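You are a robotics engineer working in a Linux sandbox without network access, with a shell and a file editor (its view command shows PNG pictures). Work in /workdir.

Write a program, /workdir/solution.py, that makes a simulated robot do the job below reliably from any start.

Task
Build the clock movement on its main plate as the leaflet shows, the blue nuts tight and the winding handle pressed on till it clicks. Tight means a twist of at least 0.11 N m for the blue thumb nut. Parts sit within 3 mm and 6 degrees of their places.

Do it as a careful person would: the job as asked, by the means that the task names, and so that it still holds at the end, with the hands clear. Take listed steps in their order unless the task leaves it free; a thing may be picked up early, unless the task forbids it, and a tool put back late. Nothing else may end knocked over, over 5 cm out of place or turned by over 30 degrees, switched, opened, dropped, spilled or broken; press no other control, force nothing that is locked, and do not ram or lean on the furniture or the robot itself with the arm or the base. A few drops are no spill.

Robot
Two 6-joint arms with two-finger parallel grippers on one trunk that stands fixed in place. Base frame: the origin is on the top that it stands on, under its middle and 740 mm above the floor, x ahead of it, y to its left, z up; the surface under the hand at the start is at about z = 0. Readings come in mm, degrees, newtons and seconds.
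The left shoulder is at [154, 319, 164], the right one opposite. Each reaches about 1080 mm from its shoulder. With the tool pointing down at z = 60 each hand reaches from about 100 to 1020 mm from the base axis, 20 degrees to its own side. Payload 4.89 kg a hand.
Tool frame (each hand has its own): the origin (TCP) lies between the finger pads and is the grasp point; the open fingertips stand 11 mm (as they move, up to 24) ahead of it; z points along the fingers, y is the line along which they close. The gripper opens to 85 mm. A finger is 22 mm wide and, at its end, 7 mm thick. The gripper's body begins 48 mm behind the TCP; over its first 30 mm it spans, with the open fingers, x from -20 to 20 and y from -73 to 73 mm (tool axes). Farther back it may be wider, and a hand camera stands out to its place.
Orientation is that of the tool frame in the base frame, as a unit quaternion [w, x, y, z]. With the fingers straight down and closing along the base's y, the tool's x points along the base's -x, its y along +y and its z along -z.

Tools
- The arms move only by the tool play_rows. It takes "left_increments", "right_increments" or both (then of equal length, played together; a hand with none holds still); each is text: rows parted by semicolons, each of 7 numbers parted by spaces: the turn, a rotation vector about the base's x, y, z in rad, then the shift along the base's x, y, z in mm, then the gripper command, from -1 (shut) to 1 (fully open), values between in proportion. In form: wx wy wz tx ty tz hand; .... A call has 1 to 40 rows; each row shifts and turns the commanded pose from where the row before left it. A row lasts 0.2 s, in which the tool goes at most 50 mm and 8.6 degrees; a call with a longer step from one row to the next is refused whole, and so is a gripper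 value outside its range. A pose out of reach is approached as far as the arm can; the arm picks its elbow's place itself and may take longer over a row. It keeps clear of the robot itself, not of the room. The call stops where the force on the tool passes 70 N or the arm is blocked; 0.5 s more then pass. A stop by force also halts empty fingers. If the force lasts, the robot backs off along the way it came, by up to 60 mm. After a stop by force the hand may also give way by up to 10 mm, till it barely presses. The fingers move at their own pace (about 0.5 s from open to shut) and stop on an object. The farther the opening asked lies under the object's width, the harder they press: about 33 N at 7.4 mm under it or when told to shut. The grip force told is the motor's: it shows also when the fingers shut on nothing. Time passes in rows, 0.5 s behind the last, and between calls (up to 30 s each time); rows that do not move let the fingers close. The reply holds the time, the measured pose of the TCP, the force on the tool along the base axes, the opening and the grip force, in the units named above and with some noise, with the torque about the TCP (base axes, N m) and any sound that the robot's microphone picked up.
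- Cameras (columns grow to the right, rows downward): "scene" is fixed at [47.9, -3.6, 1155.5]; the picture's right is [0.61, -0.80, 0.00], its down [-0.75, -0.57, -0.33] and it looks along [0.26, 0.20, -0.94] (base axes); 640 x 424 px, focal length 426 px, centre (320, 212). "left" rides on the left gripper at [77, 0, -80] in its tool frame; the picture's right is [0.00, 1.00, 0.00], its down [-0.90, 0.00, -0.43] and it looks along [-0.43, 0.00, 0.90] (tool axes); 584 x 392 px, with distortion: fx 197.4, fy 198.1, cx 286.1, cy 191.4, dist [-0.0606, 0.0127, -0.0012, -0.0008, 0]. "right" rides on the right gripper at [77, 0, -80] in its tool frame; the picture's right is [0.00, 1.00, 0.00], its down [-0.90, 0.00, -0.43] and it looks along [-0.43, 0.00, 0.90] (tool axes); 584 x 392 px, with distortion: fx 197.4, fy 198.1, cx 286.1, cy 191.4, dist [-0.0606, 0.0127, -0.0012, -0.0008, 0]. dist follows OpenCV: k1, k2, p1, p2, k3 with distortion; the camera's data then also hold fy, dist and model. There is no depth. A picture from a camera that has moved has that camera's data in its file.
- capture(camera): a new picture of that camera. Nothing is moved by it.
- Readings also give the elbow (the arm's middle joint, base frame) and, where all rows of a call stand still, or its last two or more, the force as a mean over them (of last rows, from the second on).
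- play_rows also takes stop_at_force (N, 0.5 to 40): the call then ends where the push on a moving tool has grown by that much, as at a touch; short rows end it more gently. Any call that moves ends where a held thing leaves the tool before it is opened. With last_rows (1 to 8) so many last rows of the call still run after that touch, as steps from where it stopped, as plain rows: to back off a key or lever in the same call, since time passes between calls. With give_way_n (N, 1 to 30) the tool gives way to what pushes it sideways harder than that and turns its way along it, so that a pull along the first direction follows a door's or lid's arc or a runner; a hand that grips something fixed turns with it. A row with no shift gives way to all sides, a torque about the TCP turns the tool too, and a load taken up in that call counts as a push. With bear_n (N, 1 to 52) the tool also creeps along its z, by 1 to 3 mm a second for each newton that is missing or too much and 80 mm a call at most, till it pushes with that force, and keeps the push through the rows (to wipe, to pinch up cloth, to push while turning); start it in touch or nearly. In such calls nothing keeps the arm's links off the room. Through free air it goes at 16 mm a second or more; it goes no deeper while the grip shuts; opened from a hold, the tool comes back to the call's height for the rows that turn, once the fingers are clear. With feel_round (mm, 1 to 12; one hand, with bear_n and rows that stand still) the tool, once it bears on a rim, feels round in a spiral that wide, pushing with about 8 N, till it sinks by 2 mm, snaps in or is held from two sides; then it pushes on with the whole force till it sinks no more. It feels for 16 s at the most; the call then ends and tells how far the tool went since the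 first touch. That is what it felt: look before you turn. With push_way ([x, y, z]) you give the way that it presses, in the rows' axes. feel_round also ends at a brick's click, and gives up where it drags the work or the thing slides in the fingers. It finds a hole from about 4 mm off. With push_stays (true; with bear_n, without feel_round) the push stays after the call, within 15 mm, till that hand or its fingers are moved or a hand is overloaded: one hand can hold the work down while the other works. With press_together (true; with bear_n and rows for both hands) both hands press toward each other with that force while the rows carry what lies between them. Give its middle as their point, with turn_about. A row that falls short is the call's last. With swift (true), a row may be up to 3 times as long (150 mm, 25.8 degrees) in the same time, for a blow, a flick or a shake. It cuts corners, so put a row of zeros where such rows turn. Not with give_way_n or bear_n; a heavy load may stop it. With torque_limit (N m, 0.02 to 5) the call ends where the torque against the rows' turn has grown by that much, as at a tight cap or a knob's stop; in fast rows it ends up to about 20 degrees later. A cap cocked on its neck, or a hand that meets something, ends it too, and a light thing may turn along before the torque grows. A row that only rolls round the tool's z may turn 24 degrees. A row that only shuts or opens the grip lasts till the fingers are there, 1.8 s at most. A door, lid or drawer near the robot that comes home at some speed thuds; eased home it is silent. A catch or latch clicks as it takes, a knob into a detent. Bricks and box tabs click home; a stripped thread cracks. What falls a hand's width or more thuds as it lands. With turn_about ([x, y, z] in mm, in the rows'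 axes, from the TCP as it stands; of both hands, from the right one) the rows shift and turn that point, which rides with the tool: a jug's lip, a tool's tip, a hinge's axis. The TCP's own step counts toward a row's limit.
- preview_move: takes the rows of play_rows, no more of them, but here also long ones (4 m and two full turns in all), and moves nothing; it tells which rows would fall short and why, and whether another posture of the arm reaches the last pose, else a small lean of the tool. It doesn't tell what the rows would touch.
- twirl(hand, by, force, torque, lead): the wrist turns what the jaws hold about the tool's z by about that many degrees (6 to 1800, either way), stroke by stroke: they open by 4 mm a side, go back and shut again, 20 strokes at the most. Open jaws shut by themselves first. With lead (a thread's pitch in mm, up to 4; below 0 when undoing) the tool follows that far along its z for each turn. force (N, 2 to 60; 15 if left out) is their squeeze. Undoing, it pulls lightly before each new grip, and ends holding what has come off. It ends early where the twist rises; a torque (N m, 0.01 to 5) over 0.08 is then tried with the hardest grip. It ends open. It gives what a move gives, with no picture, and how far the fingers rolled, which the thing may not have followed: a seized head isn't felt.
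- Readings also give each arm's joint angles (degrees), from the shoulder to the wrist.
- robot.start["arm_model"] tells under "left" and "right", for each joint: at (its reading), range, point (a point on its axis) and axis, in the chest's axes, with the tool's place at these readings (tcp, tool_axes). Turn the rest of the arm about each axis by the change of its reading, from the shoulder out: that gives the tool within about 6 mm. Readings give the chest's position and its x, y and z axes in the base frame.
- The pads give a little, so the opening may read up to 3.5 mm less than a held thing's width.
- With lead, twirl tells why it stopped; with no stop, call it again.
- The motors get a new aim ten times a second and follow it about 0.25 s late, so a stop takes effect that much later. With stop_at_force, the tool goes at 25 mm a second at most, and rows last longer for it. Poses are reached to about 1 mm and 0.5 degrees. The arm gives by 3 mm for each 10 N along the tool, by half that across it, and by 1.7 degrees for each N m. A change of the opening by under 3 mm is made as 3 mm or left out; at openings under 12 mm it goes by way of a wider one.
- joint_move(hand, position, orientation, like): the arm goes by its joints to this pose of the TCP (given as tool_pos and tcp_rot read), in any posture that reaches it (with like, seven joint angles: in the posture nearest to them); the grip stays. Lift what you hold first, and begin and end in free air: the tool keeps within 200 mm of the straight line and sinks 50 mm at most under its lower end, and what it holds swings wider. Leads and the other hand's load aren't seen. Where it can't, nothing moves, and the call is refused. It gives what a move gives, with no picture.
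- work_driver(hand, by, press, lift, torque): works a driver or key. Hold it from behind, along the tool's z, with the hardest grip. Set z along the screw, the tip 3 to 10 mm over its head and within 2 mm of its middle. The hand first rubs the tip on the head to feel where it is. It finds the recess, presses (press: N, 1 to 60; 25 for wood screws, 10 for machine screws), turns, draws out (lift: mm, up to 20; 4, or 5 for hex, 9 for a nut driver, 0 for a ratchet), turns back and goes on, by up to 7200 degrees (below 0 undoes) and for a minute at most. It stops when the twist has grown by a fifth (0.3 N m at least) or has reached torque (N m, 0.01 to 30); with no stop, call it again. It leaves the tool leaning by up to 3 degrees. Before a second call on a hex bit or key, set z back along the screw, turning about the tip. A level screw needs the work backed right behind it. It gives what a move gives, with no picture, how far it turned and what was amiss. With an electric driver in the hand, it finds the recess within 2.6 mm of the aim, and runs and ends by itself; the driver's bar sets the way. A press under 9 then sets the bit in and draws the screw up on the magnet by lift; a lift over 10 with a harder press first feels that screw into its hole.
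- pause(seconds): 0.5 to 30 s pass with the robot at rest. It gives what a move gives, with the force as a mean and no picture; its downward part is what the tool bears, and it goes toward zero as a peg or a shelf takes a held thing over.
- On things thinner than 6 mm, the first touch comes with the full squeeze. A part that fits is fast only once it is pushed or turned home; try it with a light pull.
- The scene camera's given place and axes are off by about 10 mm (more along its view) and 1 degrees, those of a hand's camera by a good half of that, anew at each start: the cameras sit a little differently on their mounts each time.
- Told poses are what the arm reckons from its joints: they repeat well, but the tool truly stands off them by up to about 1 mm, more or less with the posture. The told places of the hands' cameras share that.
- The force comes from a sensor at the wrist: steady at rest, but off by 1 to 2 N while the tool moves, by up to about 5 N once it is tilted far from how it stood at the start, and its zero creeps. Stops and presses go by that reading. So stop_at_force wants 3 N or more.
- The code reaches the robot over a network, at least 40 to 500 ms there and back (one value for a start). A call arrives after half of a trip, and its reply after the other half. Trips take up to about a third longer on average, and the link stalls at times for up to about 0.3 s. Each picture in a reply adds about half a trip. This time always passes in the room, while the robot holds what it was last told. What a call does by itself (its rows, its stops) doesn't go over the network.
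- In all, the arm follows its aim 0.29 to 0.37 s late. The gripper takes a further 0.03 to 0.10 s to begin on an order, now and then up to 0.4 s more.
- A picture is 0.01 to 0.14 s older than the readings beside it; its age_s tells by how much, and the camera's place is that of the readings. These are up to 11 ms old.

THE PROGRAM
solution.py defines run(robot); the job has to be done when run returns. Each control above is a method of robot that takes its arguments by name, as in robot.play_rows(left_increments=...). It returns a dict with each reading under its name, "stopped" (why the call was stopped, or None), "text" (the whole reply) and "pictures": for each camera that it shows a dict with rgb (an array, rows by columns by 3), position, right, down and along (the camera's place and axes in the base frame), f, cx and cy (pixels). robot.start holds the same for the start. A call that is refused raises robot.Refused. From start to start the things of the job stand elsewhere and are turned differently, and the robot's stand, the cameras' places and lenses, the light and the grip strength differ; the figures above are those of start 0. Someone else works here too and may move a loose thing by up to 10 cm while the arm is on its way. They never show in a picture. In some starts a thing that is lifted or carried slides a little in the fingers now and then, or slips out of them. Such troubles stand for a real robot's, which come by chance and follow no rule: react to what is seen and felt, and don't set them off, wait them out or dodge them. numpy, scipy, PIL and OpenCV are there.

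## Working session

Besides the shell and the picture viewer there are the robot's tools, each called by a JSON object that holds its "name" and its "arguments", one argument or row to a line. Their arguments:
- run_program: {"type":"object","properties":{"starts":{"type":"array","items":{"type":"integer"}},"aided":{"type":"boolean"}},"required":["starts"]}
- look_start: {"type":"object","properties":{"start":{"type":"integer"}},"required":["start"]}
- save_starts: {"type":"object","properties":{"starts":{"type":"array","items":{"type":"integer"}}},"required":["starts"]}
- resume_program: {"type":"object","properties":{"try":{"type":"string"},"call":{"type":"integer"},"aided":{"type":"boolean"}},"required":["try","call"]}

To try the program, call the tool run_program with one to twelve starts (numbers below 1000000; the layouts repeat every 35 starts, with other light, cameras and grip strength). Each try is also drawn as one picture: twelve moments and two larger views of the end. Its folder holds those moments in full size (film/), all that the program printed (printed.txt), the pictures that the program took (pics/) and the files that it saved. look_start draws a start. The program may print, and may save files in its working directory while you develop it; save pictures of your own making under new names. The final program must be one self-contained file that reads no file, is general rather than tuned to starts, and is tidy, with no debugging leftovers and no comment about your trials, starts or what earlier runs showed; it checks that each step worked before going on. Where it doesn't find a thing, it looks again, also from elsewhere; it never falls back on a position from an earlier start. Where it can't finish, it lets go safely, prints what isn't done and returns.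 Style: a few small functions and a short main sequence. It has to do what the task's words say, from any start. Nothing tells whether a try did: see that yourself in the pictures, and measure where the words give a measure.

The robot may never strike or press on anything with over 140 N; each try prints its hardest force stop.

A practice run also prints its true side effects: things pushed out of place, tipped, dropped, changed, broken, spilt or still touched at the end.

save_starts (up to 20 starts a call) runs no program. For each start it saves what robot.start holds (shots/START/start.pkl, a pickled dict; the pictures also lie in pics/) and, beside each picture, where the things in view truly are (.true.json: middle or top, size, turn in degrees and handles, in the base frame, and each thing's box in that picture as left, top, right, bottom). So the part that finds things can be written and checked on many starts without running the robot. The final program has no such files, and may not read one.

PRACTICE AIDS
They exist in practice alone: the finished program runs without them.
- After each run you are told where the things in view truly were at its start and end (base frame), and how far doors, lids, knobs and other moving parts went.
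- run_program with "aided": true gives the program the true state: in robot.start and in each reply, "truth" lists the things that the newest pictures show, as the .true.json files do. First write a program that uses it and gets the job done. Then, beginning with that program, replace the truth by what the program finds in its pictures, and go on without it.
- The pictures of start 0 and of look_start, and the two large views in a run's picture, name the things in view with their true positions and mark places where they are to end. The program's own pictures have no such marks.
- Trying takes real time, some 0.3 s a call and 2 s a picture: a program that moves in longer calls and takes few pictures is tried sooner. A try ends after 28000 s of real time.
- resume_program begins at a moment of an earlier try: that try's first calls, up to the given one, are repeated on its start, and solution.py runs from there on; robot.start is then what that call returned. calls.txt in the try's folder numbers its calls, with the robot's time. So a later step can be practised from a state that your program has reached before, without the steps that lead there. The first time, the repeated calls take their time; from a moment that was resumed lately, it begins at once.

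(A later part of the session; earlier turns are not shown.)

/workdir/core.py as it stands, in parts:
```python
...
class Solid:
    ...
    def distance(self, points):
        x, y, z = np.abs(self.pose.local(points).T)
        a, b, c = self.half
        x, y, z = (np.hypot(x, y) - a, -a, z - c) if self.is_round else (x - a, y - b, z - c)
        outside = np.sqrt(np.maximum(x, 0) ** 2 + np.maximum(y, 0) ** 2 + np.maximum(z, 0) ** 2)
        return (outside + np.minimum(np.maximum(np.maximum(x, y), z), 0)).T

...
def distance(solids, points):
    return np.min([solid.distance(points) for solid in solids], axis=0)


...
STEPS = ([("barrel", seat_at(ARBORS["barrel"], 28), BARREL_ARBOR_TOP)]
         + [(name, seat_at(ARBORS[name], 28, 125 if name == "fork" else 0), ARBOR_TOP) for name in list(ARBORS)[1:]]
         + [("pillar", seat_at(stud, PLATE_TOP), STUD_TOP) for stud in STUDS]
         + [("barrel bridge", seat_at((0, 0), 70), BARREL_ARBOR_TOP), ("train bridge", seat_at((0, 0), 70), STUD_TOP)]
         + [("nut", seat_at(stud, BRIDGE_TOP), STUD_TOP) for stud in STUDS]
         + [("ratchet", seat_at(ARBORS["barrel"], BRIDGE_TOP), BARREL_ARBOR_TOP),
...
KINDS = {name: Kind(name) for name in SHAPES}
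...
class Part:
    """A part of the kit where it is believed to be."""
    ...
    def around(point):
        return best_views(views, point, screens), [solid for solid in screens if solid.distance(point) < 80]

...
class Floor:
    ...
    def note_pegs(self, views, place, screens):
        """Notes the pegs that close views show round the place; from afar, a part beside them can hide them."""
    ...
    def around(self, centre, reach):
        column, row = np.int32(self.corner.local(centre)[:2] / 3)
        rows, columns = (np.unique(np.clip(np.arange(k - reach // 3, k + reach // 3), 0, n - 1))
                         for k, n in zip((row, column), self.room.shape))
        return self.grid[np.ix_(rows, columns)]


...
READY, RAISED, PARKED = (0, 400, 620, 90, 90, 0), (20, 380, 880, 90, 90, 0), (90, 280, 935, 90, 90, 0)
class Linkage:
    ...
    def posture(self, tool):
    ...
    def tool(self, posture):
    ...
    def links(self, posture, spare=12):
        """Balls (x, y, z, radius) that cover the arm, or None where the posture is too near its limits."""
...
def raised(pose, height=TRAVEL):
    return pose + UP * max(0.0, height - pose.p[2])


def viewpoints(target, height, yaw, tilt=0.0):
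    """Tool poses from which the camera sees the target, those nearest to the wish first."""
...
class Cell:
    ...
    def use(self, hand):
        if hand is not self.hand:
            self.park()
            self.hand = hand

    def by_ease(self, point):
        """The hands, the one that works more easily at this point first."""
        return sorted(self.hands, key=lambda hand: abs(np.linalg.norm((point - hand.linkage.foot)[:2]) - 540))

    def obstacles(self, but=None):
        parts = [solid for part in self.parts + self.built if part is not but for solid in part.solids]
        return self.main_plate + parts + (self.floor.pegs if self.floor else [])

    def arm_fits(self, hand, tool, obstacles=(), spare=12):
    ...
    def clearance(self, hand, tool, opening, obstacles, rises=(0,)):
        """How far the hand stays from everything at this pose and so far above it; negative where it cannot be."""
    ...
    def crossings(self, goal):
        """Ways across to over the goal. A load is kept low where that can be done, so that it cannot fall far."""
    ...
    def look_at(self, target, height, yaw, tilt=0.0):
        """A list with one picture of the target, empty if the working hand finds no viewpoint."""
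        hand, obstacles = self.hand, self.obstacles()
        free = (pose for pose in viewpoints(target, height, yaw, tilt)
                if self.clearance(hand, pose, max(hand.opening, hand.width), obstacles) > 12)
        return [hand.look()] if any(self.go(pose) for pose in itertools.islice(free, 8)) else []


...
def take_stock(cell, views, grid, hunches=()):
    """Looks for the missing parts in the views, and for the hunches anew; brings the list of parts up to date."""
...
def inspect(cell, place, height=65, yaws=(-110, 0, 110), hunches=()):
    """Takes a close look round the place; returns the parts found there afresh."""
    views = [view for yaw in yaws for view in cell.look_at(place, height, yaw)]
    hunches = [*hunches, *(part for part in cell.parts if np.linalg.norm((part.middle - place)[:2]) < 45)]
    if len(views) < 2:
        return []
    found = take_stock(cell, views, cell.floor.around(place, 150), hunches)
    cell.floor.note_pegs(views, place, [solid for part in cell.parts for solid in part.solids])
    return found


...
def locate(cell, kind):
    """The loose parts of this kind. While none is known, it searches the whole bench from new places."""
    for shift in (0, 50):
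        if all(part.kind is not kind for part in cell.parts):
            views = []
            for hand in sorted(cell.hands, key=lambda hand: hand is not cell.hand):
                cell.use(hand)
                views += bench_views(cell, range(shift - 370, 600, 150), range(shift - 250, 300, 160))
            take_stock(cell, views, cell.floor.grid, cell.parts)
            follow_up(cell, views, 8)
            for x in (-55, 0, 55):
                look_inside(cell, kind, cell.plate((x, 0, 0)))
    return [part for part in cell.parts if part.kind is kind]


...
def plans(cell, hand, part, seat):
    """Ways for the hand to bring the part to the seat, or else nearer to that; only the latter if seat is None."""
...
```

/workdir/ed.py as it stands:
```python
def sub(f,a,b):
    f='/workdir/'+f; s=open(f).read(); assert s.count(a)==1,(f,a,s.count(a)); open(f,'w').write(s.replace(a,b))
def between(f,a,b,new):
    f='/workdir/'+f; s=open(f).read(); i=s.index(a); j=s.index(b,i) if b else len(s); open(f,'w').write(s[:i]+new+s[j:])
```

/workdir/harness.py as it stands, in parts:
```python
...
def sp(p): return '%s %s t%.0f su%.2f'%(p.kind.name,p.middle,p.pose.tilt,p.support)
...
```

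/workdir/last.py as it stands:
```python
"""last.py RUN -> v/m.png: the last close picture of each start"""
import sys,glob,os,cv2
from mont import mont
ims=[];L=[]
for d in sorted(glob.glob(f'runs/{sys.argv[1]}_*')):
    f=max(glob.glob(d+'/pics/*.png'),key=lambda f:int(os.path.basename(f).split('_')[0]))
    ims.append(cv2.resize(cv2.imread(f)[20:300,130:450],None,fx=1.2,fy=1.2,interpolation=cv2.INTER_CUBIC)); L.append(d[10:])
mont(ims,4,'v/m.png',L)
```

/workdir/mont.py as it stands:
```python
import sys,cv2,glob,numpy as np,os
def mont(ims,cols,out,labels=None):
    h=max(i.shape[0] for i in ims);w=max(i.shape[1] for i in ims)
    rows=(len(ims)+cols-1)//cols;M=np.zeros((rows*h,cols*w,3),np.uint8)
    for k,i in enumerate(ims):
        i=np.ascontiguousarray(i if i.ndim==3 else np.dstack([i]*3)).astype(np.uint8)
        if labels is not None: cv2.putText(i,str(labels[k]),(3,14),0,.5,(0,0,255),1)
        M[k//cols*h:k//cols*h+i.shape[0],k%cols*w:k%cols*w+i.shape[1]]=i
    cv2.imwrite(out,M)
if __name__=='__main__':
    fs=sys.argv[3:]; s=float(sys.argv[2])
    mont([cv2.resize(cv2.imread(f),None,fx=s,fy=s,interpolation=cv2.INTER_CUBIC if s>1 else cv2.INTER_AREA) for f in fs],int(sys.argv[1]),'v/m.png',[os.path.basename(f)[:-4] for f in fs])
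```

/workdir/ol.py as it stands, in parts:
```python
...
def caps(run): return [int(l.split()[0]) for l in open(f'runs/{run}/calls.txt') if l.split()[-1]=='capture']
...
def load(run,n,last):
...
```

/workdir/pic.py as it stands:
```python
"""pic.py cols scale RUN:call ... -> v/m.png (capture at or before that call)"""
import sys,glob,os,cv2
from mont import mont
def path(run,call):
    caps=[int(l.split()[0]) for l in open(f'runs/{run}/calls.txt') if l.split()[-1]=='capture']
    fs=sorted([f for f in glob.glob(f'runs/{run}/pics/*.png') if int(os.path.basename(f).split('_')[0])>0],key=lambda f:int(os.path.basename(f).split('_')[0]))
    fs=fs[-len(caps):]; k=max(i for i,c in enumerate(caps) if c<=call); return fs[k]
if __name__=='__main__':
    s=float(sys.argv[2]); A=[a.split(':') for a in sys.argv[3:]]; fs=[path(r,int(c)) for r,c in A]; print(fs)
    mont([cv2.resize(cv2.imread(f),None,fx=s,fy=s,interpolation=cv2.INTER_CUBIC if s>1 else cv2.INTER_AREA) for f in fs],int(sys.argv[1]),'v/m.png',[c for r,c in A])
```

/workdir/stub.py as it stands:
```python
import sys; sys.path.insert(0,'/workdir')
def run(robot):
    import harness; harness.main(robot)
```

View /workdir/v/m.png

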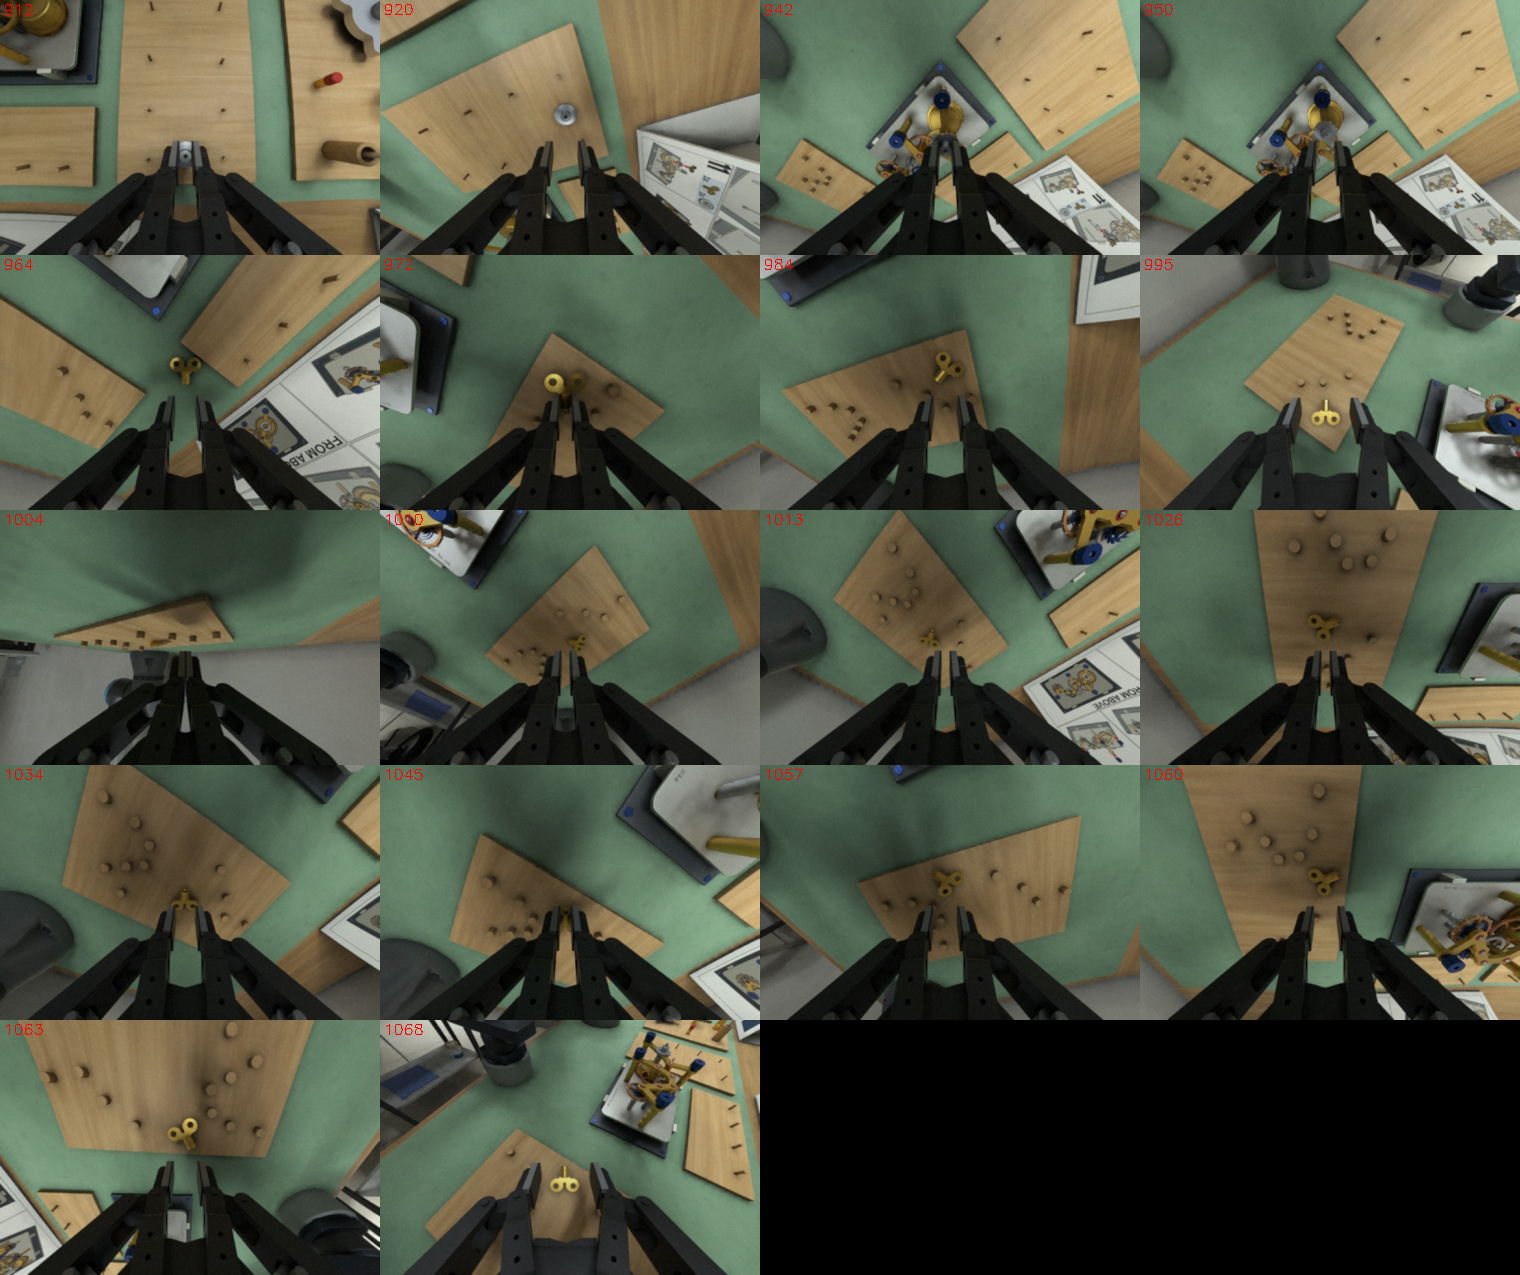

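```bash
cd /workdir; cat ol.py; cat fake.py; cat mkck.py; cat harness.py; ls runs/056_start357/pics | grep right | sort -n | tail -4
```

```text
"""offline loader for self-contained runs: load(run) -> views by call, cell"""
import sys,os,json,glob,pickle,types
from core import *
import fake
from pic import path
np.set_printoptions(precision=1,suppress=True,linewidth=200)
CAM=Pose((77,0,-80),Rotation.from_matrix(np.array([[0,1,0],[-.9,0,-.43],[-.43,0,.9]]).T).as_matrix())
def caps(run): return [int(l.split()[0]) for l in open(f'runs/{run}/calls.txt') if l.split()[-1]=='capture']
def view(run,call,H,width=None):
    f=path(run,call); pic=json.load(open(f[:-3]+'json')); pic['rgb']=cv2.imread(f)[...,::-1]; h=H[f[:-4].split('_')[-1]]
    R=Rotation.from_matrix(np.array([pic['right'],pic['down'],pic['along']]).T).as_matrix()
    h.pose=Pose(pic['position'],R)@CAM.inverse()+h.offset; h.width=width or 85; v=View(pic,h)
    if width is None:
        best=[]
        for w in (0,8,12,18,22,26,30,38,48,60,85):
            pads=placed(gripper(w)[2:4],h.pose); best.append((v.rgb[v.silhouette(pads,0)].mean(),w))
        h.width=min(best)[1]; v=View(pic,h)
    v.call=call; return v
def load(run,n,last):
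    H={s:types.SimpleNamespace(mount=Pose(),offset=np.zeros(3),side=s) for s in('left','right')}
    fn=f'v/ol_{run}.pkl'
    if not os.path.exists(fn):
        V=[view(run,c,H,85) for c in caps(run) if c<=last]; L=[v for v in V if v.hand.side=='left']; R=[v for v in V if v.hand.side=='right']
        plate=calibrate(H['left'],spot_plate(L[0]),L[1:8]); H['right'].offset=plate.p-calibrate(H['right'],plate,R[:7]).p
        pickle.dump((H,plate,Floor(plate,V[1:]),spot_leaflet(plate,V[1:])),open(fn,'wb'))
    H,plate,floor,leaf=pickle.load(open(fn,'rb'))
    cell=Cell(fake.Fake(fake.start(n))); cell.set_plate(plate); cell.floor=floor; cell.furniture[-1]=easel(leaf,215)
    return cell,lambda *calls,width=None:[view(run,c,H,width) for c in calls]
def sp(p): return '%s %s t%.0f su%.2f pu%.2f sc%.0f'%(p.kind.name,p.middle,p.pose.tilt,p.support,p.purity,p.score)
"""kinematic stand-in for the robot (offline planning tests)"""
import pickle,numpy as np
from core import *
class Fake:
    class Refused(Exception): pass
    def __init__(s,start):
        s.start=start; s.state={k:v for k,v in start.items() if k.startswith(('left_','right_'))}; s.lk={h:Linkage(start,h) for h in('left','right')}
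        s.rows=0; s.previews=0; s.trace=[]
    def pose(s,h):
        w,x,y,z=s.state[h+'_tcp_rot']; return Pose(s.state[h+'_tool_pos'],Rotation.from_quat([x,y,z,w]).as_matrix())
    def steps(s,k):
        h='left' if 'left_increments' in k else 'right'
        r=np.array([[float(v) for v in t.split()] for t in k[h+'_increments'].split(';')]); p=s.pose(h); out=[]
        for v in r: p=p.nudged(np.r_[v[3:6],v[:3]]); out.append(p)
        return h,out,r[-1,6]
    def play_rows(s,**k):
        h,ps,g=s.steps(k); p=ps[-1]; s.rows+=len(ps); s.trace+=[(h,q) for q in ps]
        s.state[h+'_tool_pos']=list(p.p); s.state[h+'_tcp_rot']=list(np.roll(Rotation.from_matrix(p.R).as_quat(),1)); s.state[h+'_grip_width']=(g+1)*42.5
        return dict(s.state,stopped=None)
    def preview_move(s,**k):
        h,ps,g=s.steps(k); s.previews+=1; o='left' if h=='right' else 'right'
        for p in ps:
            w=p.p-242*p.axis
            if s.lk[h].links(s.lk[h].posture(p)) is None: return dict(text='reach')
            if p.p[2]<300 and (np.linalg.norm((p.p-s.lk[h].foot)[:2])<224 and p.axis[2]<-.95 or np.linalg.norm((p.p-s.lk[o].foot)[:2])<140 or np.linalg.norm(p.p[:2])<100): return dict(text='guard')
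        return dict(text='every row is in reach')
    def capture(s,camera):
        return dict(pictures={camera:s.start['pictures'][camera]})
def start(n): return pickle.load(open(f'shots/{n}/start.pkl','rb'))
"""mkck.py run layout built hand last-survey-call -> v/ck_run.pkl"""
from ol import *
import harness
run,n,k,side,last=sys.argv[1],int(sys.argv[2]),int(sys.argv[3]),sys.argv[4],int(sys.argv[5])
cell,V=load(run,n,last); views=V(*[c for c in caps(run) if c<=last][1:],width=85); H={v.hand.side:v.hand for v in views}
take_stock(cell,views,cell.floor.grid)
cell.floor.pegs=[g for g in cell.floor.pegs if all(distance(p.solids,g.pose.p+5*UP)>12 for p in cell.parts)]
for name,seat,e in STEPS[:k]:
    if name!='nut': cell.parts.remove(next(p for p in cell.parts if p.kind.name==name))
    cell.built.append(Part(KINDS[name],cell.plate@seat))
exec(sys.argv[6] if len(sys.argv)>6 else '')
for h in cell.hands: h.mount,h.offset,h.robot,h.opening=H[h.side].mount,H[h.side].offset,harness.Rec(h.robot),30
cell.hand=cell.hands[side=='right']; print([sp(p) for p in cell.parts],[m.name for m in missing(cell)])
harness.P(open(f'v/ck_{run}.pkl','wb')).dump(cell)
"""development harness round core.py: logs, checkpoints, records"""
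import sys,time,pickle,types,json,os,traceback,io
import core
from core import *
np.set_printoptions(precision=1,suppress=True,linewidth=200)
S=types.SimpleNamespace(calls=0,t=0.,truth=[],log=None,t0=time.time(),rec=[],cell=None,depth=0)
NAME={'barrel':'mainspring barrel','centre':'centre wheel','third':'third wheel','fourth':'fourth wheel','escape':'escape wheel','fork':'pallet fork','balance':'balance wheel','ratchet':'ratchet wheel','pillar':'brass pillar','nut':'blue thumb nut','handle':'winding handle'}
def log(*a):
    S.log.write('[%d %.0f %.0f] '%(S.calls,S.t,time.time()-S.t0)+' '.join(str(x) for x in a)+'\n'); S.log.flush()
class Rec:
    def __init__(s,robot): s.r=robot; s.start=robot.start; s.Refused=robot.Refused
    def __getattr__(s,n):
        f=getattr(s.r,n)
        def g(**k):
            r=f(**k); S.calls+=1; S.t=r.get('time',S.t)
            if S.t>4000: raise KeyboardInterrupt('dev time limit')
            if n=='capture': S.truth=r.get('truth',[])
            if n!='preview_move' and (r.get('stopped') or r.get('heard')):
                h=S.cell.hand.side; log('   *',n,str(r.get('stopped'))[:70],r.get('heard') or '',np.array(r[h+'_tool_pos'])+S.cell.hand.offset,'F',np.array(r[h+'_ft_force']),'w',r[h+'_grip_width'])
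            if n=='preview_move' and 'every row' not in r['text']: log('   refused',S.goal,r['text'][:150].replace('\n',' '))
            if n=='twirl': log('   twirl',r['text'][-330:].replace('\n',' | '))
            return r
        return g
class P(pickle.Pickler):
    keep=False
    def persistent_id(s,o):
        if isinstance(o,Rec): return 'robot'
        if isinstance(o,Kind): return 'kind:'+o.name
        if isinstance(o,View) and not s.keep: return 'view'
        if isinstance(o,np.ndarray) and o.ndim==3 and o.dtype==np.uint8 and not s.keep: return 'view'
class U(pickle.Unpickler):
    robot=None
    def persistent_load(s,k): return s.robot if k=='robot' else None if k=='view' else KINDS[k[5:]]
def slim(v):
    w=View.__new__(View); w.__dict__={k:x for k,x in v.__dict__.items() if k not in('slopes','chances','evidence','finger_mask')}
    w.hand=types.SimpleNamespace(mount=v.hand.mount,offset=v.hand.offset,pose=v.hand.pose,width=v.hand.width,side=v.hand.side); return w
def record(tag,**k):
    p=P(S.recf); p.keep=True; p.dump(dict(tag=tag,call=S.calls,truth=S.truth,**{a:slim(b) if isinstance(b,View) else [slim(v) for v in b] if a=='views' else b for a,b in k.items()})); S.recf.flush()
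def records(f):
    f=open(f,'rb')
    while True:
        try: yield U(f).load()
        except EOFError: return
def true_of(kind,pose):
    c=pose((-4.6,0,21) if kind.name=='fork' else kind.middle)
    T=[t for t in S.truth if t['name']==NAME.get(kind.name,kind.name)]
    t=min(T,key=lambda t:np.linalg.norm(t['centre']-c),default=None)
    return 'true%s t%s'%(np.array(t['centre'])-c,t.get('tilt')) if t and np.linalg.norm(t['centre']-c)<60 else ''
def sp(p): return '%s %s t%.0f su%.2f'%(p.kind.name,p.middle,p.pose.tilt,p.support)
def wrap(name,before=None,after=None,owner=core):
    if not hasattr(owner,name): return
    f=getattr(owner,name)
    def g(*a,**k):
        if before: before(*a,**k)
        r=f(*a,**k)
        if after: after(r,*a,**k)
        return r
    setattr(owner,name,g)
def checkpoint(cell,*a):
    n=len(cell.built); P(open(f'ck{n}.pkl','wb')).dump(cell); log('=== step',n,a[0])
def install():
    exec(open('/workdir/probes.py').read(),globals())
def main(robot):
    S.log=open('log.txt','w'); S.recf=open('rec.pkl','wb'); r=Rec(robot); cfg=json.load(open('/workdir/dev.json')); install()
    init=Cell.__init__
    def cell_init(self,robot):
        if cfg.get('ckpt'):
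            u=U(open('/workdir/'+cfg['ckpt'],'rb')); u.robot=r; self.__dict__=u.load().__dict__
            for h in self.hands: h.reply=robot.start
            self.is_disturbed=bool(cfg.get('disturbed'))
            core.survey=lambda cell:None; core.STEPS_ALL=core.STEPS
            if cfg.get('lost'):
                def lost(cell):
                    name,seat,_=STEPS[len(cell.built)]; cell.hand=next(h for h in cell.hands if h.pose.p[2]<400)
                    cell.parts.remove(min((p for p in cell.parts if p.kind.name==name),key=lambda p:np.linalg.norm(p.middle[:2]-cfg['lost'])))
                    cell.last_seen=cell.hand.pose.p; cell.hand.opening=cell.hand.width*(cell.hand.width>2); core.recover(cell,KINDS[name],cell.plate@seat)
                core.survey=lost
        else: init(self,robot)
        S.cell=self
    Cell.__init__=cell_init
    fit=core.fit_part
    def fit_part(cell,*step):
        k=len(cell.built)
        if k>=cfg.get('stop',99): raise Trouble('dev stop')
        checkpoint(cell,*step); fit(cell,*step)
    core.fit_part=fit_part
    core.print=lambda *a:(log('PRINT',*a),print(*a))
    try:
        if cfg.get('script'):
            Cell(r); exec(open('/workdir/'+cfg['script']).read(),dict(globals(),cell=S.cell,robot=r))
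        else: core.run(r)
    except (Exception,KeyboardInterrupt):
        log(traceback.format_exc()); print(traceback.format_exc()[-600:])
    import resource
    print('rss',resource.getrusage(0).ru_maxrss//1000,'cpu %.0f'%time.process_time(),'built',len(S.cell.built),'calls',S.calls,'sim %.0f real %.0f'%(S.t,time.time()-S.t0))
589_right.json
589_right.png
600_right.json
600_right.png
```

```bash
cd /workdir; export OMP_NUM_THREADS=1 OPENBLAS_NUM_THREADS=1; grep -n capture runs/056_start357/calls.txt | head -40 | awk '{print $1,$2}' | tr '\n' ';'; cat > t357.py <<'E'
from ol import *
run='056_start357'
C=caps(run); 
cell,V=load(run,7,int(sys.argv[1]))
print(cell.plate.p, cell.plate.R[:,0])
views=V(992,995,998)
for name,seat,e in STEPS[:-1]: cell.built.append(Part(KINDS[name],cell.plate@seat))
found=take_stock(cell,views,cell.floor.around(np.array([245,-130,10.]),150))
print([sp(p) for p in found])
import harness
L,R=cell.hands
for h in cell.hands:
    p=h.linkage.tool(PARKED); st=h.robot.state
    st[h.side+'_tool_pos']=list(p.p); st[h.side+'_tcp_rot']=list(np.roll(Rotation.from_matrix(p.R).as_quat(),1)); h.reply=dict(st); h.opening=30; h.reply[h.side+'_grip_width']=30
cell.hand=R
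part=found[0]
print('by ease',[h.side for h in cell.by_ease(part.middle)])
for h in cell.hands:
    pl=next(plans(cell,h,part,cell.plate@STEPS[-1][1]),None); print(h.side,pl and (pl.cost,pl.is_seat))
print('fits parked',cell.arm_fits(R,R.pose),cell.arm_fits(R,R.pose,spare=-3))
for yaw in (-110,0,110):
    free=[p for p in itertools.islice((pose for pose in viewpoints(part.middle,65,yaw) if cell.clearance(R,pose,30,cell.obstacles())>12),8)]
    print(yaw,len(free),[(R.linkage.posture(p).round(),len(list(cell.crossings(p)))) for p in free[:3]])
E
python3 t357.py 130
```

```text
11:11 15.7;14:14 19.6;17:17 22.8;20:20 25.6;23:23 27.9;26:26 30.8;29:29 33.7;33:33 43.9;36:36 53.3;39:39 59.1;43:43 70.0;46:46 78.4;49:49 86.2;52:52 89.9;55:55 93.7;62:62 107.3;65:65 110.5;68:68 113.3;71:71 115.7;74:74 118.5;77:77 121.5;80:80 124.7;83:83 131.6;86:86 135.2;89:89 143.0;92:92 147.4;95:95 151.8;98:98 155.6;101:101 159.4;104:104 163.2;107:107 198.0;110:110 202.8;113:113 207.0;118:118 213.8;129:129 235.2;140:140 254.2;143:143 259.0;146:146 263.8;151:151 269.1;162:162 288.0;[291.1  70.5  -0. ] [-0. -1. -0.]
['handle [ 231.6 -154.7   14.2] t102 su0.52 pu2.21 sc1463']
by ease ['left', 'right']
left (np.float64(9.414410801319159), False)
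right (np.float64(10.005991047859567), False)
fits parked True True
-110 8 [(array([ 24., 276., 321.,  90.,  90., 134.]), 0), (array([ 26., 291., 321.,  90.,  90., 116.]), 0), (array([ 20., 290., 321.,  90.,  90., 130.]), 0)]
0 8 [(array([ 30., 298., 321.,  90.,  90.,  30.]), 0), (array([ 29., 292., 321.,  90.,  90.,  49.]), 0), (array([ 31., 303., 321.,  90.,  90.,  11.]), 0)]
110 8 [(array([ 35., 304., 321.,  90.,  90., -55.]), 0), (array([ 34., 327., 321.,  90.,  90., -76.]), 0), (array([ 34., 307., 321.,  90.,  90., -36.]), 0)]
```

```bash
cd /workdir; export OMP_NUM_THREADS=1 OPENBLAS_NUM_THREADS=1; cat >> t357.py <<'E'
for yaw in (-110,0,110):
    free=[p for p in itertools.islice((pose for pose in viewpoints(part.middle,65,yaw) if cell.clearance(R,pose,30,cell.obstacles())>12),8)]
    print([cell.arm_fits(R,raised(p)) for p in free])
    free=[p for p in itertools.islice((pose for pose in viewpoints(part.middle,65,yaw) if cell.arm_fits(R,raised(pose)) and cell.clearance(R,pose,30,cell.obstacles())>12),8)]
    print(yaw,len(free),[(R.linkage.posture(p).round(),len(list(cell.crossings(p)))) for p in free[:8]])
p=free[0]
for solid in cell.furniture:
    l=R.linkage.links(R.linkage.posture(raised(p))); print((solid.distance(l[:,:3])-l[:,3]).min())
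E
python3 t357.py 130 | tail -12
```

```text
[False, False, False, False, False, False, False, False]
-110 8 [(array([ 19., 312., 346.,  90.,  90., 129.]), 1), (array([ 15., 278., 346.,  90.,  90., 145.]), 1), (array([ 23., 341., 346.,  90.,  90., 113.]), 1), (array([ 15., 310., 321.,  90.,  90., 125.]), 1), (array([ 17., 344., 381.,  90.,  90., 127.]), 2), (array([ 12., 243., 346.,  90.,  90., 162.]), 1), (array([ 28., 363., 346.,  90.,  90.,  98.]), 1), (array([ 11., 270., 321.,  90.,  90., 141.]), 1)]
[False, False, False, False, False, False, False, False]
0 8 [(array([ 43., 376., 346.,  90.,  90.,  43.]), 0), (array([ 39., 383., 346.,  90.,  90.,  59.]), 1), (array([ 12., 246., 346.,  90.,  90.,  -8.]), 1), (array([  8., 211., 321.,  90.,  90.,   8.]), 1), (array([ 48., 403., 381.,  90.,  90.,  48.]), 1), (array([ 35., 382., 346.,  90.,  90.,  75.]), 1), (array([ 15., 281., 346.,  90.,  90., -25.]), 1), (array([ 10., 251., 321.,  90.,  90., -10.]), 1)]
[False, False, False, False, False, False, False, False]
110 8 [(array([ 30., 373., 346.,  90.,  90., -80.]), 1), (array([ 26., 355., 346.,  90.,  90., -64.]), 1), (array([ 35., 382., 346.,  90.,  90., -95.]), 1), (array([ 32., 391., 321.,  90.,  90., -78.]), 2), (array([ 28., 398., 381.,  90.,  90., -82.]), 2), (array([ 21., 329., 346.,  90.,  90., -49.]), 1), (array([  40.,  383.,  346.,   90.,   90., -110.]), 1), (array([ 26., 373., 321.,  90.,  90., -64.]), 2)]
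24.914244599226436
353.77324397525865
594.5669198053565
102.52541410325082
645.7294536535139
288.57015954756645
```

```bash
cd /workdir; export OMP_NUM_THREADS=1 OPENBLAS_NUM_THREADS=1
cat > e1.py <<'E'
from ed import *
sub('src/50_cell.py','''        free = (pose for pose in viewpoints(target, height, yaw, tilt)
                if self.clearance(hand, pose, max(hand.opening, hand.width), obstacles) > 12)
''','''        free = (pose for pose in viewpoints(target, height, yaw, tilt) if self.arm_fits(hand, raised(pose))
                and self.clearance(hand, pose, max(hand.opening, hand.width), obstacles) > 12)
''')
sub('src/50_cell.py','''    def by_ease(self, point):
''','''    def in_turn(self):
        """Puts each hand to work in turn, first the one that is working already."""
        for hand in sorted(self.hands, key=lambda hand: hand is not self.hand):
            self.use(hand)
            yield hand

    def by_ease(self, point):
''')
sub('src/55_survey.py','''    """Takes a close look round the place; returns the parts found there afresh."""
    views = [view for yaw in yaws for view in cell.look_at(place, height, yaw)]
    hunches = [*hunches, *(part for part in cell.parts if np.linalg.norm((part.middle - place)[:2]) < 45)]
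    if len(views) < 2:
        return []
    found = take_stock(cell, views, cell.floor.around(place, 150), hunches)
    cell.floor.note_pegs(views, place, [solid for part in cell.parts for solid in part.solids])
    return found
''','''    """Takes a close look round the place, with the other hand if need be; returns the parts found there afresh."""
    hunches = [*hunches, *(part for part in cell.parts if np.linalg.norm((part.middle - place)[:2]) < 45)]
    for _ in cell.in_turn():
        views = [view for yaw in yaws for view in cell.look_at(place, height, yaw)]
        if len(views) > 1:
            found = take_stock(cell, views, cell.floor.around(place, 150), hunches)
            cell.floor.note_pegs(views, place, [solid for part in cell.parts for solid in part.solids])
            return found
    return []
''')
sub('src/55_survey.py','''            for hand in sorted(cell.hands, key=lambda hand: hand is not cell.hand):
                cell.use(hand)
                views''','''            for _ in cell.in_turn():
                views''')
E
python3 e1.py; ./build.sh; awk 'length>120' core.py; wc -l core.py
python3 mkck.py 056_start357 7 18 left 105 "
cell.parts=[]; vs=V(992,995,998); take_stock(cell,vs,cell.floor.around(np.array([245,-130,10.]),150)); cell.floor.note_pegs(vs,cell.parts[0].middle,cell.parts[0].solids); cell.parts[0].views=[]
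"; cat probes.py; cat dev.json
```

```text
2186 core.py
['handle [ 231.6 -154.7   14.2] t102 su0.52 pu2.21 sc1463'] []
wrap('survey',after=lambda r,cell:log('survey',cell.plate.p,'off',cell.hands[1].offset,'missing',[k.name for k in missing(cell)],[sp(p) for p in cell.parts if not p.is_upright]))
wrap('take_stock',after=lambda r,cell,views,grid,doubted=():(log(' stock',len(views),[sp(p)+' '+true_of(p.kind,p.pose) for p in r][:4],'miss',[k.name for k in missing(cell)]),
     len(views)<6 and record('stock',views=views,found=[(p.kind,p.pose) for p in r],doubted=[(p.kind,p.pose) for p in doubted],parts=[(p.kind,p.pose) for p in cell.parts if p not in r],built=[(p.kind,p.pose) for p in cell.built],centre=grid.mean((0,1)))))
def _plan(r,cell,part,seat):
    if not r: return log(' no plan')
    a,b=part.pose@r.grip.tool,r.goal@r.grip.tool
    log(' plan',r.hand.side,'seat' if r.is_seat else 'relay t%.0f %s'%(r.goal.tilt,r.goal.p),'c%.1f w%.1f/%.1f s%.0f/%.0f'%(r.cost,r.grip.width,r.grip.opening,180-a.tilt,180-b.tilt),'tip',r.grip.tool((0,0,fingertip(r.grip.width))))
wrap('reachable_plan',after=_plan)
wrap('take',after=lambda r,cell,part,grip:log(' took',sp(part),true_of(part.kind,part.pose),'w',cell.hand.width))
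def _hold(r,hand,view):
    kind=hand.load.kind; f=hand.load.pose; d=S.held.step_to(f); log(' hold',f(kind.middle)-S.held(kind.middle),np.degrees(d[3:]),'w',hand.width,'su %.2f'%edge_support(kind.shape,hand.pose@f,[view]),true_of(kind,hand.pose@f)); record('hold',view=view,kind=kind,held=S.held,fitted=f,width=hand.width)
wrap('check_load',before=lambda hand,view:setattr(S,'held',hand.load.pose),after=_hold)
wrap('slide_on',before=lambda hand,seated,entry:log(' slide from',hand.pose.p),after=lambda r,hand,seated,entry:log(' slid to %.1f over seat'%(hand.pose.p[2]-seated),hand.pose.p))
wrap('put_down',after=lambda r,cell,place:log(' put down',sp(cell.parts[-1])))
wrap('shove',before=lambda cell,part:log('PRINT shove',sp(part)),after=lambda r,cell,part:log(' shoved',sp(part)))
wrap('tighten',before=lambda hand:log(' nut from',hand.pose.p),after=lambda r,hand:log(' nut to',hand.pose.p)); core.FASTENINGS['nut']=core.tighten
_look=Hand.look
def _look2(self):
    S.view=_look(self); return S.view
Hand.look=_look2
_go=Cell.go
def _go2(self,goal,onward=()):
    r=_go(self,goal,onward)
    if self.hand.holds and r and S.top>168: log(' high carry %.0f'%S.top)
    return r
Cell.go=_go2
wrap('route',after=lambda r,*a,**k:setattr(S,'top',max(p.p[2] for p in r) if r else 0),owner=Cell)
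wrap('sits_right',after=lambda r,cell,kind,seat:(log(' sits',r,'%.2f'%edge_support(kind.shape,seat,[S.view],[s for o in cell.built for s in o.solids]),true_of(kind,seat)),record('sits',view=S.view,kind=kind,pose=seat,built=[(p.kind,p.pose) for p in cell.built],plate=cell.plate)))
wrap('route',before=lambda cell,goal,onward=():setattr(S,'goal','%s %s s%.0f'%(cell.hand.side,goal.p,180-goal.tilt)),owner=Cell); S.goal=''
_cfg=json.load(open('/workdir/dev.json')); S.drops=0; _rng=np.random.default_rng()
if _cfg.get('chaos'):
    _go3=Cell.go
    def _go4(self,goal,onward=()):
        if self.hand.holds and S.drops<_cfg.get('most',4) and len(self.built)>=_cfg.get('from',0) and _rng.random()<_cfg['chaos']:
            poses=self.route(goal,onward) or []
            over=[i for i,p in enumerate(poses) if i and (np.abs(self.plate.local(p.p)[:2])<(105,68)).all()]
            if over:
                self.hand.follow(poses[:_rng.choice(over)+1]); S.drops+=1
                log('PRINT TESTDROP',self.hand.load.kind.name,self.plate.local(self.hand.pose.p))
                self.hand.grip(self.hand.width+14); self.hand.grip(0); raise Trouble('test drop')
        return _go3(self,goal,onward)
    Cell.go=_go4
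wrap('look_inside',before=lambda cell,kind,place:setattr(S,'n',len(cell.parts)),after=lambda r,cell,kind,place:log(' inside',kind.name,place,[sp(p)+' '+true_of(p.kind,p.pose) for p in cell.parts[S.n:]]))
_bp=Rummage.best_pose
def _bp2(self):
    t=time.process_time(); r=_bp(self); log(' rummage',r(self.kind.middle),'t%.0f'%r.tilt,true_of(self.kind,r),'%.0fs'%(time.process_time()-t)); return r
Rummage.best_pose=_bp2
_es=core.edge_support
def _lo(cell):
    core.edge_support=lambda *a,**k:(lambda r:(log(' over %.2f'%r,len(a[2])),r)[1])(_es(*a,**k))
wrap('look_over',before=_lo,after=lambda r,cell:setattr(core,'edge_support',_es))
{}
```

```bash
cd /workdir; python3 last.py 056; cat runs/056_start3{62,69,74,81,87}/printed.txt
```

```text
Trying again: the way was cut short: stopped in row 8 (left hand): the held thing left the tool; the commanded pose is now the measured one.
Trying again: the pillar would not go on its pin.
The movement is built.
Trying again: the nut is not where it was thought to be.
The movement is built.
Trying again: the way was cut short: stopped in row 7 (right hand): the held thing left the tool; the commanded pose is now the measured one.
Trying again: the way was cut short: stopped in row 7 (right hand): the held thing left the tool; the commanded pose is now the measured one.
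Trying again: the grip on the handle missed.
Trying again: the way was cut short: stopped in row 9 (right hand): the held thing left the tool; the commanded pose is now the measured one.
Trying again: the way was cut short: stopped in row 11 (right hand): the held thing left the tool; the commanded pose is now the measured one.
The movement is built.
The movement is built.
The movement is built.
```

View /workdir/v/m.png

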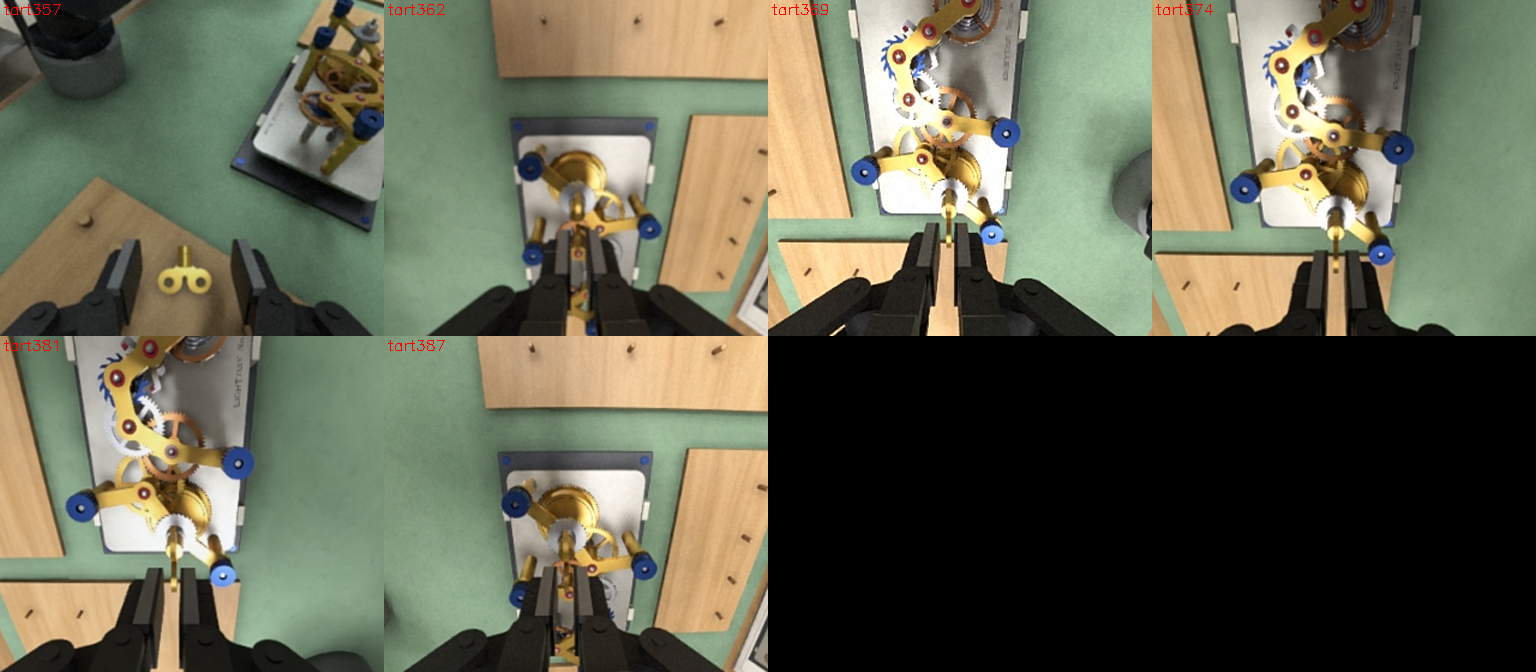

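```bash
cd /workdir; cp core.py sol057.py; echo '{"ckpt":"v/ck_056_start357.pkl"}' > dev.json; cp stub.py solution.py
```

```text
(no output)
```

{"name": "resume_program", "arguments": {
  "try": "056_start357",
  "call": 998,
  "aided": true
}}

```text
start 357: the program ran to its end; ended at 2355 s after 74 calls; force stops 0; side effects: none; picture: runs/057_start357/film.png
truly, at the start (base frame, mm): centre wheel middle [258.0, 258.0, 29.0], turned -90.0 degrees; third wheel middle [310.0, 352.0, 29.0], turned -2.0 degrees; fourth wheel middle [396.0, 345.0, 29.0], turned -81.0 degrees; escape wheel middle [306.0, 190.0, 21.0], turned -135.0 degrees; pallet fork middle [465.0, 390.0, 29.0], turned 117.0 degrees; balance wheel middle [162.0, 190.0, 21.0], turned -124.0 degrees; ratchet wheel middle [281.0, 408.0, 10.0], turned -140.0 degrees; barrel bridge middle [337.0, -199.0, 20.0], turned -93.0 degrees; train bridge middle [171.0, -211.0, 20.0], turned -93.0 degrees; brass pillar middle [283.0, -95.0, 22.0], turned -180.0 degrees; brass pillar middle [441.0, 47.0, 30.0], turned -136.0 degrees; brass pillar middle [359.0, 43.0, 28.0], turned -142.0 degrees; brass pillar middle [271.0, -40.0, 28.0], turned 35.0 degrees; blue thumb nut middle [209.0, 103.0, 9.0], turned 83.0 degrees; blue thumb nut middle [492.0, 2.0, 15.0], turned -179.0 degrees; blue thumb nut middle [375.0, 122.0, 7.0], turned 155.0 degrees
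truly, at the end (base frame, mm): mainspring barrel middle [284.0, 128.0, 49.0], turned -141.0 degrees; centre wheel middle [304.0, 100.0, 49.0], turned -66.0 degrees; third wheel middle [286.0, 74.0, 49.0], turned -54.0 degrees; fourth wheel middle [310.0, 60.0, 49.0], turned -23.0 degrees; escape wheel middle [314.0, 36.0, 49.0], turned -132.0 degrees; pallet fork middle [291.0, 20.0, 49.0], turned 35.0 degrees; balance wheel middle [273.0, 7.0, 49.0], turned 175.0 degrees; ratchet wheel middle [284.0, 128.0, 80.0], turned -121.0 degrees; barrel bridge middle [296.0, 129.0, 72.0], turned -90.0 degrees; train bridge middle [280.0, 32.0, 72.0], turned -90.0 degrees; brass pillar middle [247.0, 80.0, 48.0], turned 179.0 degrees; brass pillar middle [342.0, 106.0, 48.0], turned -111.0 degrees; brass pillar middle [251.0, 156.0, 48.0], turned 65.0 degrees; blue thumb nut middle [302.0, -17.0, 81.0], turned 61.0 degrees; blue thumb nut middle [247.0, 80.0, 81.0], turned 137.0 degrees; blue thumb nut middle [342.0, 106.0, 81.0], turned -167.0 degrees
The movement is built.
rss 179 cpu 11 built 19 calls 74 sim 2355 real 110
```

```bash
cd /workdir; cp sol057.py solution.py; grep -v refused runs/057_start357/log.txt | cut -c1-260
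```

```text
[0 0 0] === step 18 handle
[9 2250 15]  stock 3 ['handle [ 231.5 -154.6   14.3] t103 su0.53 '] miss []
[11 2250 18]  plan left relay t0 [ 364.  -172.6    8. ] c9.1 w39.0/49.0 s53/50 tip [-0.   4.5 18.4]
[17 2267 28]  took handle [ 231.8 -154.8   13.9] t103 su0.53  w 37.9
[21 2273 36]  hold [ 1.3 -0.   0. ] [-0.   0.   0.1] w 37.9 su 0.54 
[26 2282 45]    * play_rows stopped in row 13 (left hand): the force on the tool changed by as muc  [ 375.3 -153.1   41.6] F [ 1.1 -2.3 -0.3] w 37.9
[29 2287 48]  put down handle [ 364.2 -172.3   25.1] t0 su0.00
[38 2300 62]  stock 3 ['handle [ 363.3 -174.2   25.6] t0 su0.51 '] miss []
[40 2300 65]  plan left seat c1.7 w3.0/13.0 s0/0 tip [ 0.   0.  16.7]
[47 2317 75]  took handle [ 363.4 -174.2   25.7] t0 su0.51  w 2.9
[51 2323 82]  hold [-0.3  0.1 -0. ] [ 0. -0.  0.] w 2.9 su 0.43 
[54 2328 86]  slide from [283.  128.9 137.5]
[55 2330 89]    * play_rows stopped in row 11 (left hand): the force on the tool changed by as muc  [283.  128.7 129.1] F [-0.5 -1.4 -0.5] w 2.9
[55 2330 89]  slid to 1.4 over seat [283.  128.7 129.1]
[61 2338 97]    * play_rows None snap [283.4 128.4 127.5] F [-5.   2.  19.6] w 2.9
[67 2345 104]  sits True 0.50 
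[67 2345 104] PRINT The movement is built.
```

```bash
cd /workdir; cat > sc_right.py <<'E'
_bp=core.best_plan
core.best_plan=lambda cell,part,seat: next(plans(cell,cell.hands[1],part,seat),None) if not part.is_upright else _bp(cell,part,seat)
core.run(robot)
E
echo '{"ckpt":"v/ck_056_start357.pkl","script":"sc_right.py"}' > dev.json; cp stub.py solution.py
```

```text
(no output)
```

{"name": "resume_program", "arguments": {
  "try": "056_start357",
  "call": 998,
  "aided": true
}}

```text
start 357: the program ran to its end; ended at 2434 s after 119 calls; force stops 0; side effects: none; picture: runs/058_start357/film.png
truly, at the start (base frame, mm): centre wheel middle [258.0, 258.0, 29.0], turned -90.0 degrees; third wheel middle [310.0, 352.0, 29.0], turned -2.0 degrees; fourth wheel middle [396.0, 345.0, 29.0], turned -81.0 degrees; escape wheel middle [306.0, 190.0, 21.0], turned -135.0 degrees; pallet fork middle [465.0, 390.0, 29.0], turned 117.0 degrees; balance wheel middle [162.0, 190.0, 21.0], turned -124.0 degrees; ratchet wheel middle [281.0, 408.0, 10.0], turned -140.0 degrees; barrel bridge middle [337.0, -199.0, 20.0], turned -93.0 degrees; train bridge middle [171.0, -211.0, 20.0], turned -93.0 degrees; brass pillar middle [283.0, -95.0, 22.0], turned -180.0 degrees; brass pillar middle [441.0, 47.0, 30.0], turned -136.0 degrees; brass pillar middle [359.0, 43.0, 28.0], turned -142.0 degrees; brass pillar middle [271.0, -40.0, 28.0], turned 35.0 degrees; blue thumb nut middle [209.0, 103.0, 9.0], turned 83.0 degrees; blue thumb nut middle [492.0, 2.0, 15.0], turned -179.0 degrees; blue thumb nut middle [375.0, 122.0, 7.0], turned 155.0 degrees
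truly, at the end (base frame, mm): mainspring barrel middle [284.0, 128.0, 49.0], turned -141.0 degrees; centre wheel middle [304.0, 100.0, 49.0], turned -66.0 degrees; third wheel middle [286.0, 74.0, 49.0], turned -54.0 degrees; fourth wheel middle [310.0, 60.0, 49.0], turned -23.0 degrees; escape wheel middle [314.0, 36.0, 49.0], turned -132.0 degrees; balance wheel middle [273.0, 7.0, 49.0], turned 175.0 degrees; ratchet wheel middle [284.0, 128.0, 80.0], turned -121.0 degrees; barrel bridge middle [296.0, 129.0, 72.0], turned -90.0 degrees; train bridge middle [280.0, 32.0, 72.0], turned -90.0 degrees; brass pillar middle [302.0, -17.0, 48.0], turned 124.0 degrees; blue thumb nut middle [302.0, -17.0, 81.0], turned 61.0 degrees; blue thumb nut middle [247.0, 80.0, 81.0], turned 137.0 degrees; blue thumb nut middle [342.0, 106.0, 81.0], turned -167.0 degrees; blue thumb nut middle [251.0, 156.0, 81.0], turned 83.0 degrees; winding handle middle [284.0, 128.0, 103.0], turned -90.0 degrees
The movement is built.
rss 189 cpu 10 built 19 calls 119 sim 2434 real 174
```

```bash
cd /workdir; cp sol057.py solution.py; echo '{}' > dev.json; cat runs/058_start357/log.txt | cut -c1-260
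```

```text
[0 0 0] === step 18 handle
[13 2259 19]  stock 3 ['handle [ 231.7 -154.7   13.5] t102 su0.56 true[ 0.3 -0.3 -0.5] t102'] miss []
[15 2259 22]  plan right relay t98 [ 349.  -181.2   15.2] c17.2 w10.3/20.3 s23/18 tip [ 0.  -1.5  3. ]
[25 2281 34]  took handle [ 231.6 -154.8   13.4] t102 su0.56 true[ 0.4 -0.2 -0.4] t102 w 10.8
[29 2286 42]  hold [-1.8 -0.2 -0. ] [-0.  -0.   0.1] w 10.8 su 0.56 true[ 0.  -0.6  0.1] t97
[31 2291 48]    * play_rows stopped in row 13 (right hand): the force on the tool changed by as mu  [ 356.6 -176.5   38.2] F [-1.2 -0.8 -1.6] w 10.8
[34 2295 51]  put down handle [ 364.1 -172.3   13.1] t98 su0.00
[43 2311 65]  stock 3 ['handle [ 363.9 -171.9   13.9] t101 su0.56 true[ 1.1 -0.1 -0.9] t102'] miss []
[45 2311 67]  plan right relay t0 [439.1   4.4   8. ] c8.7 w39.0/49.0 s51/50 tip [-0.   4.5 18.4]
[55 2331 79]  took handle [ 364.1 -171.8   13.8] t101 su0.56 true[ 0.9 -0.2 -0.8] t102 w 37.9
[59 2337 86]  hold [ 1.7 -0.2  0. ] [-0.   0.   0.3] w 37.9 su 0.53 true[2.  1.8 0.2] t1
[65 2347 96]    * play_rows stopped in row 13 (right hand): the force on the tool changed by as mu  [429.4 -14.2  41.9] F [-1.4  0.4  1.4] w 37.9
[69 2353 101]  put down handle [439.8   4.4  26. ] t0 su0.00
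[78 2369 114]  stock 3 ['handle [441.    6.2  25.6] t0 su0.61 true[ 1.  -0.2  0.4] t0'] miss []
[80 2369 115]  plan right seat c1.6 w3.0/13.0 s0/0 tip [ 0.   0.  16.7]
[90 2388 127]  took handle [441.    6.2  25.7] t0 su0.61 true[ 1.  -0.2  0.3] t0 w 2.9
[94 2394 135]  hold [-0.  -0.6 -0. ] [-0.  -0.  -0.2] w 2.9 su 0.63 
[99 2401 142]  slide from [281.8 128.9 135.4]
[100 2403 145]    * play_rows stopped in row 9 (right hand): the force on the tool changed by as muc  [282.5 128.8 130.2] F [-0.4 -1.2 -0.9] w 2.9
[101 2410 153]    * play_rows stopped in row 3 (right hand): it sank and bears again, or is held fro  [282.1 128.3 127.9] F [-0.2 -0.5  0.4] w 2.9
[101 2410 153]  slid to 1.5 over seat [282.1 128.3 127.9]
[106 2416 160]    * play_rows None snap [282.3 128.6 126.5] F [-2.  -3.5 12.9] w 2.9
[112 2423 167]  sits True 0.71 
[112 2423 167] PRINT The movement is built.
```

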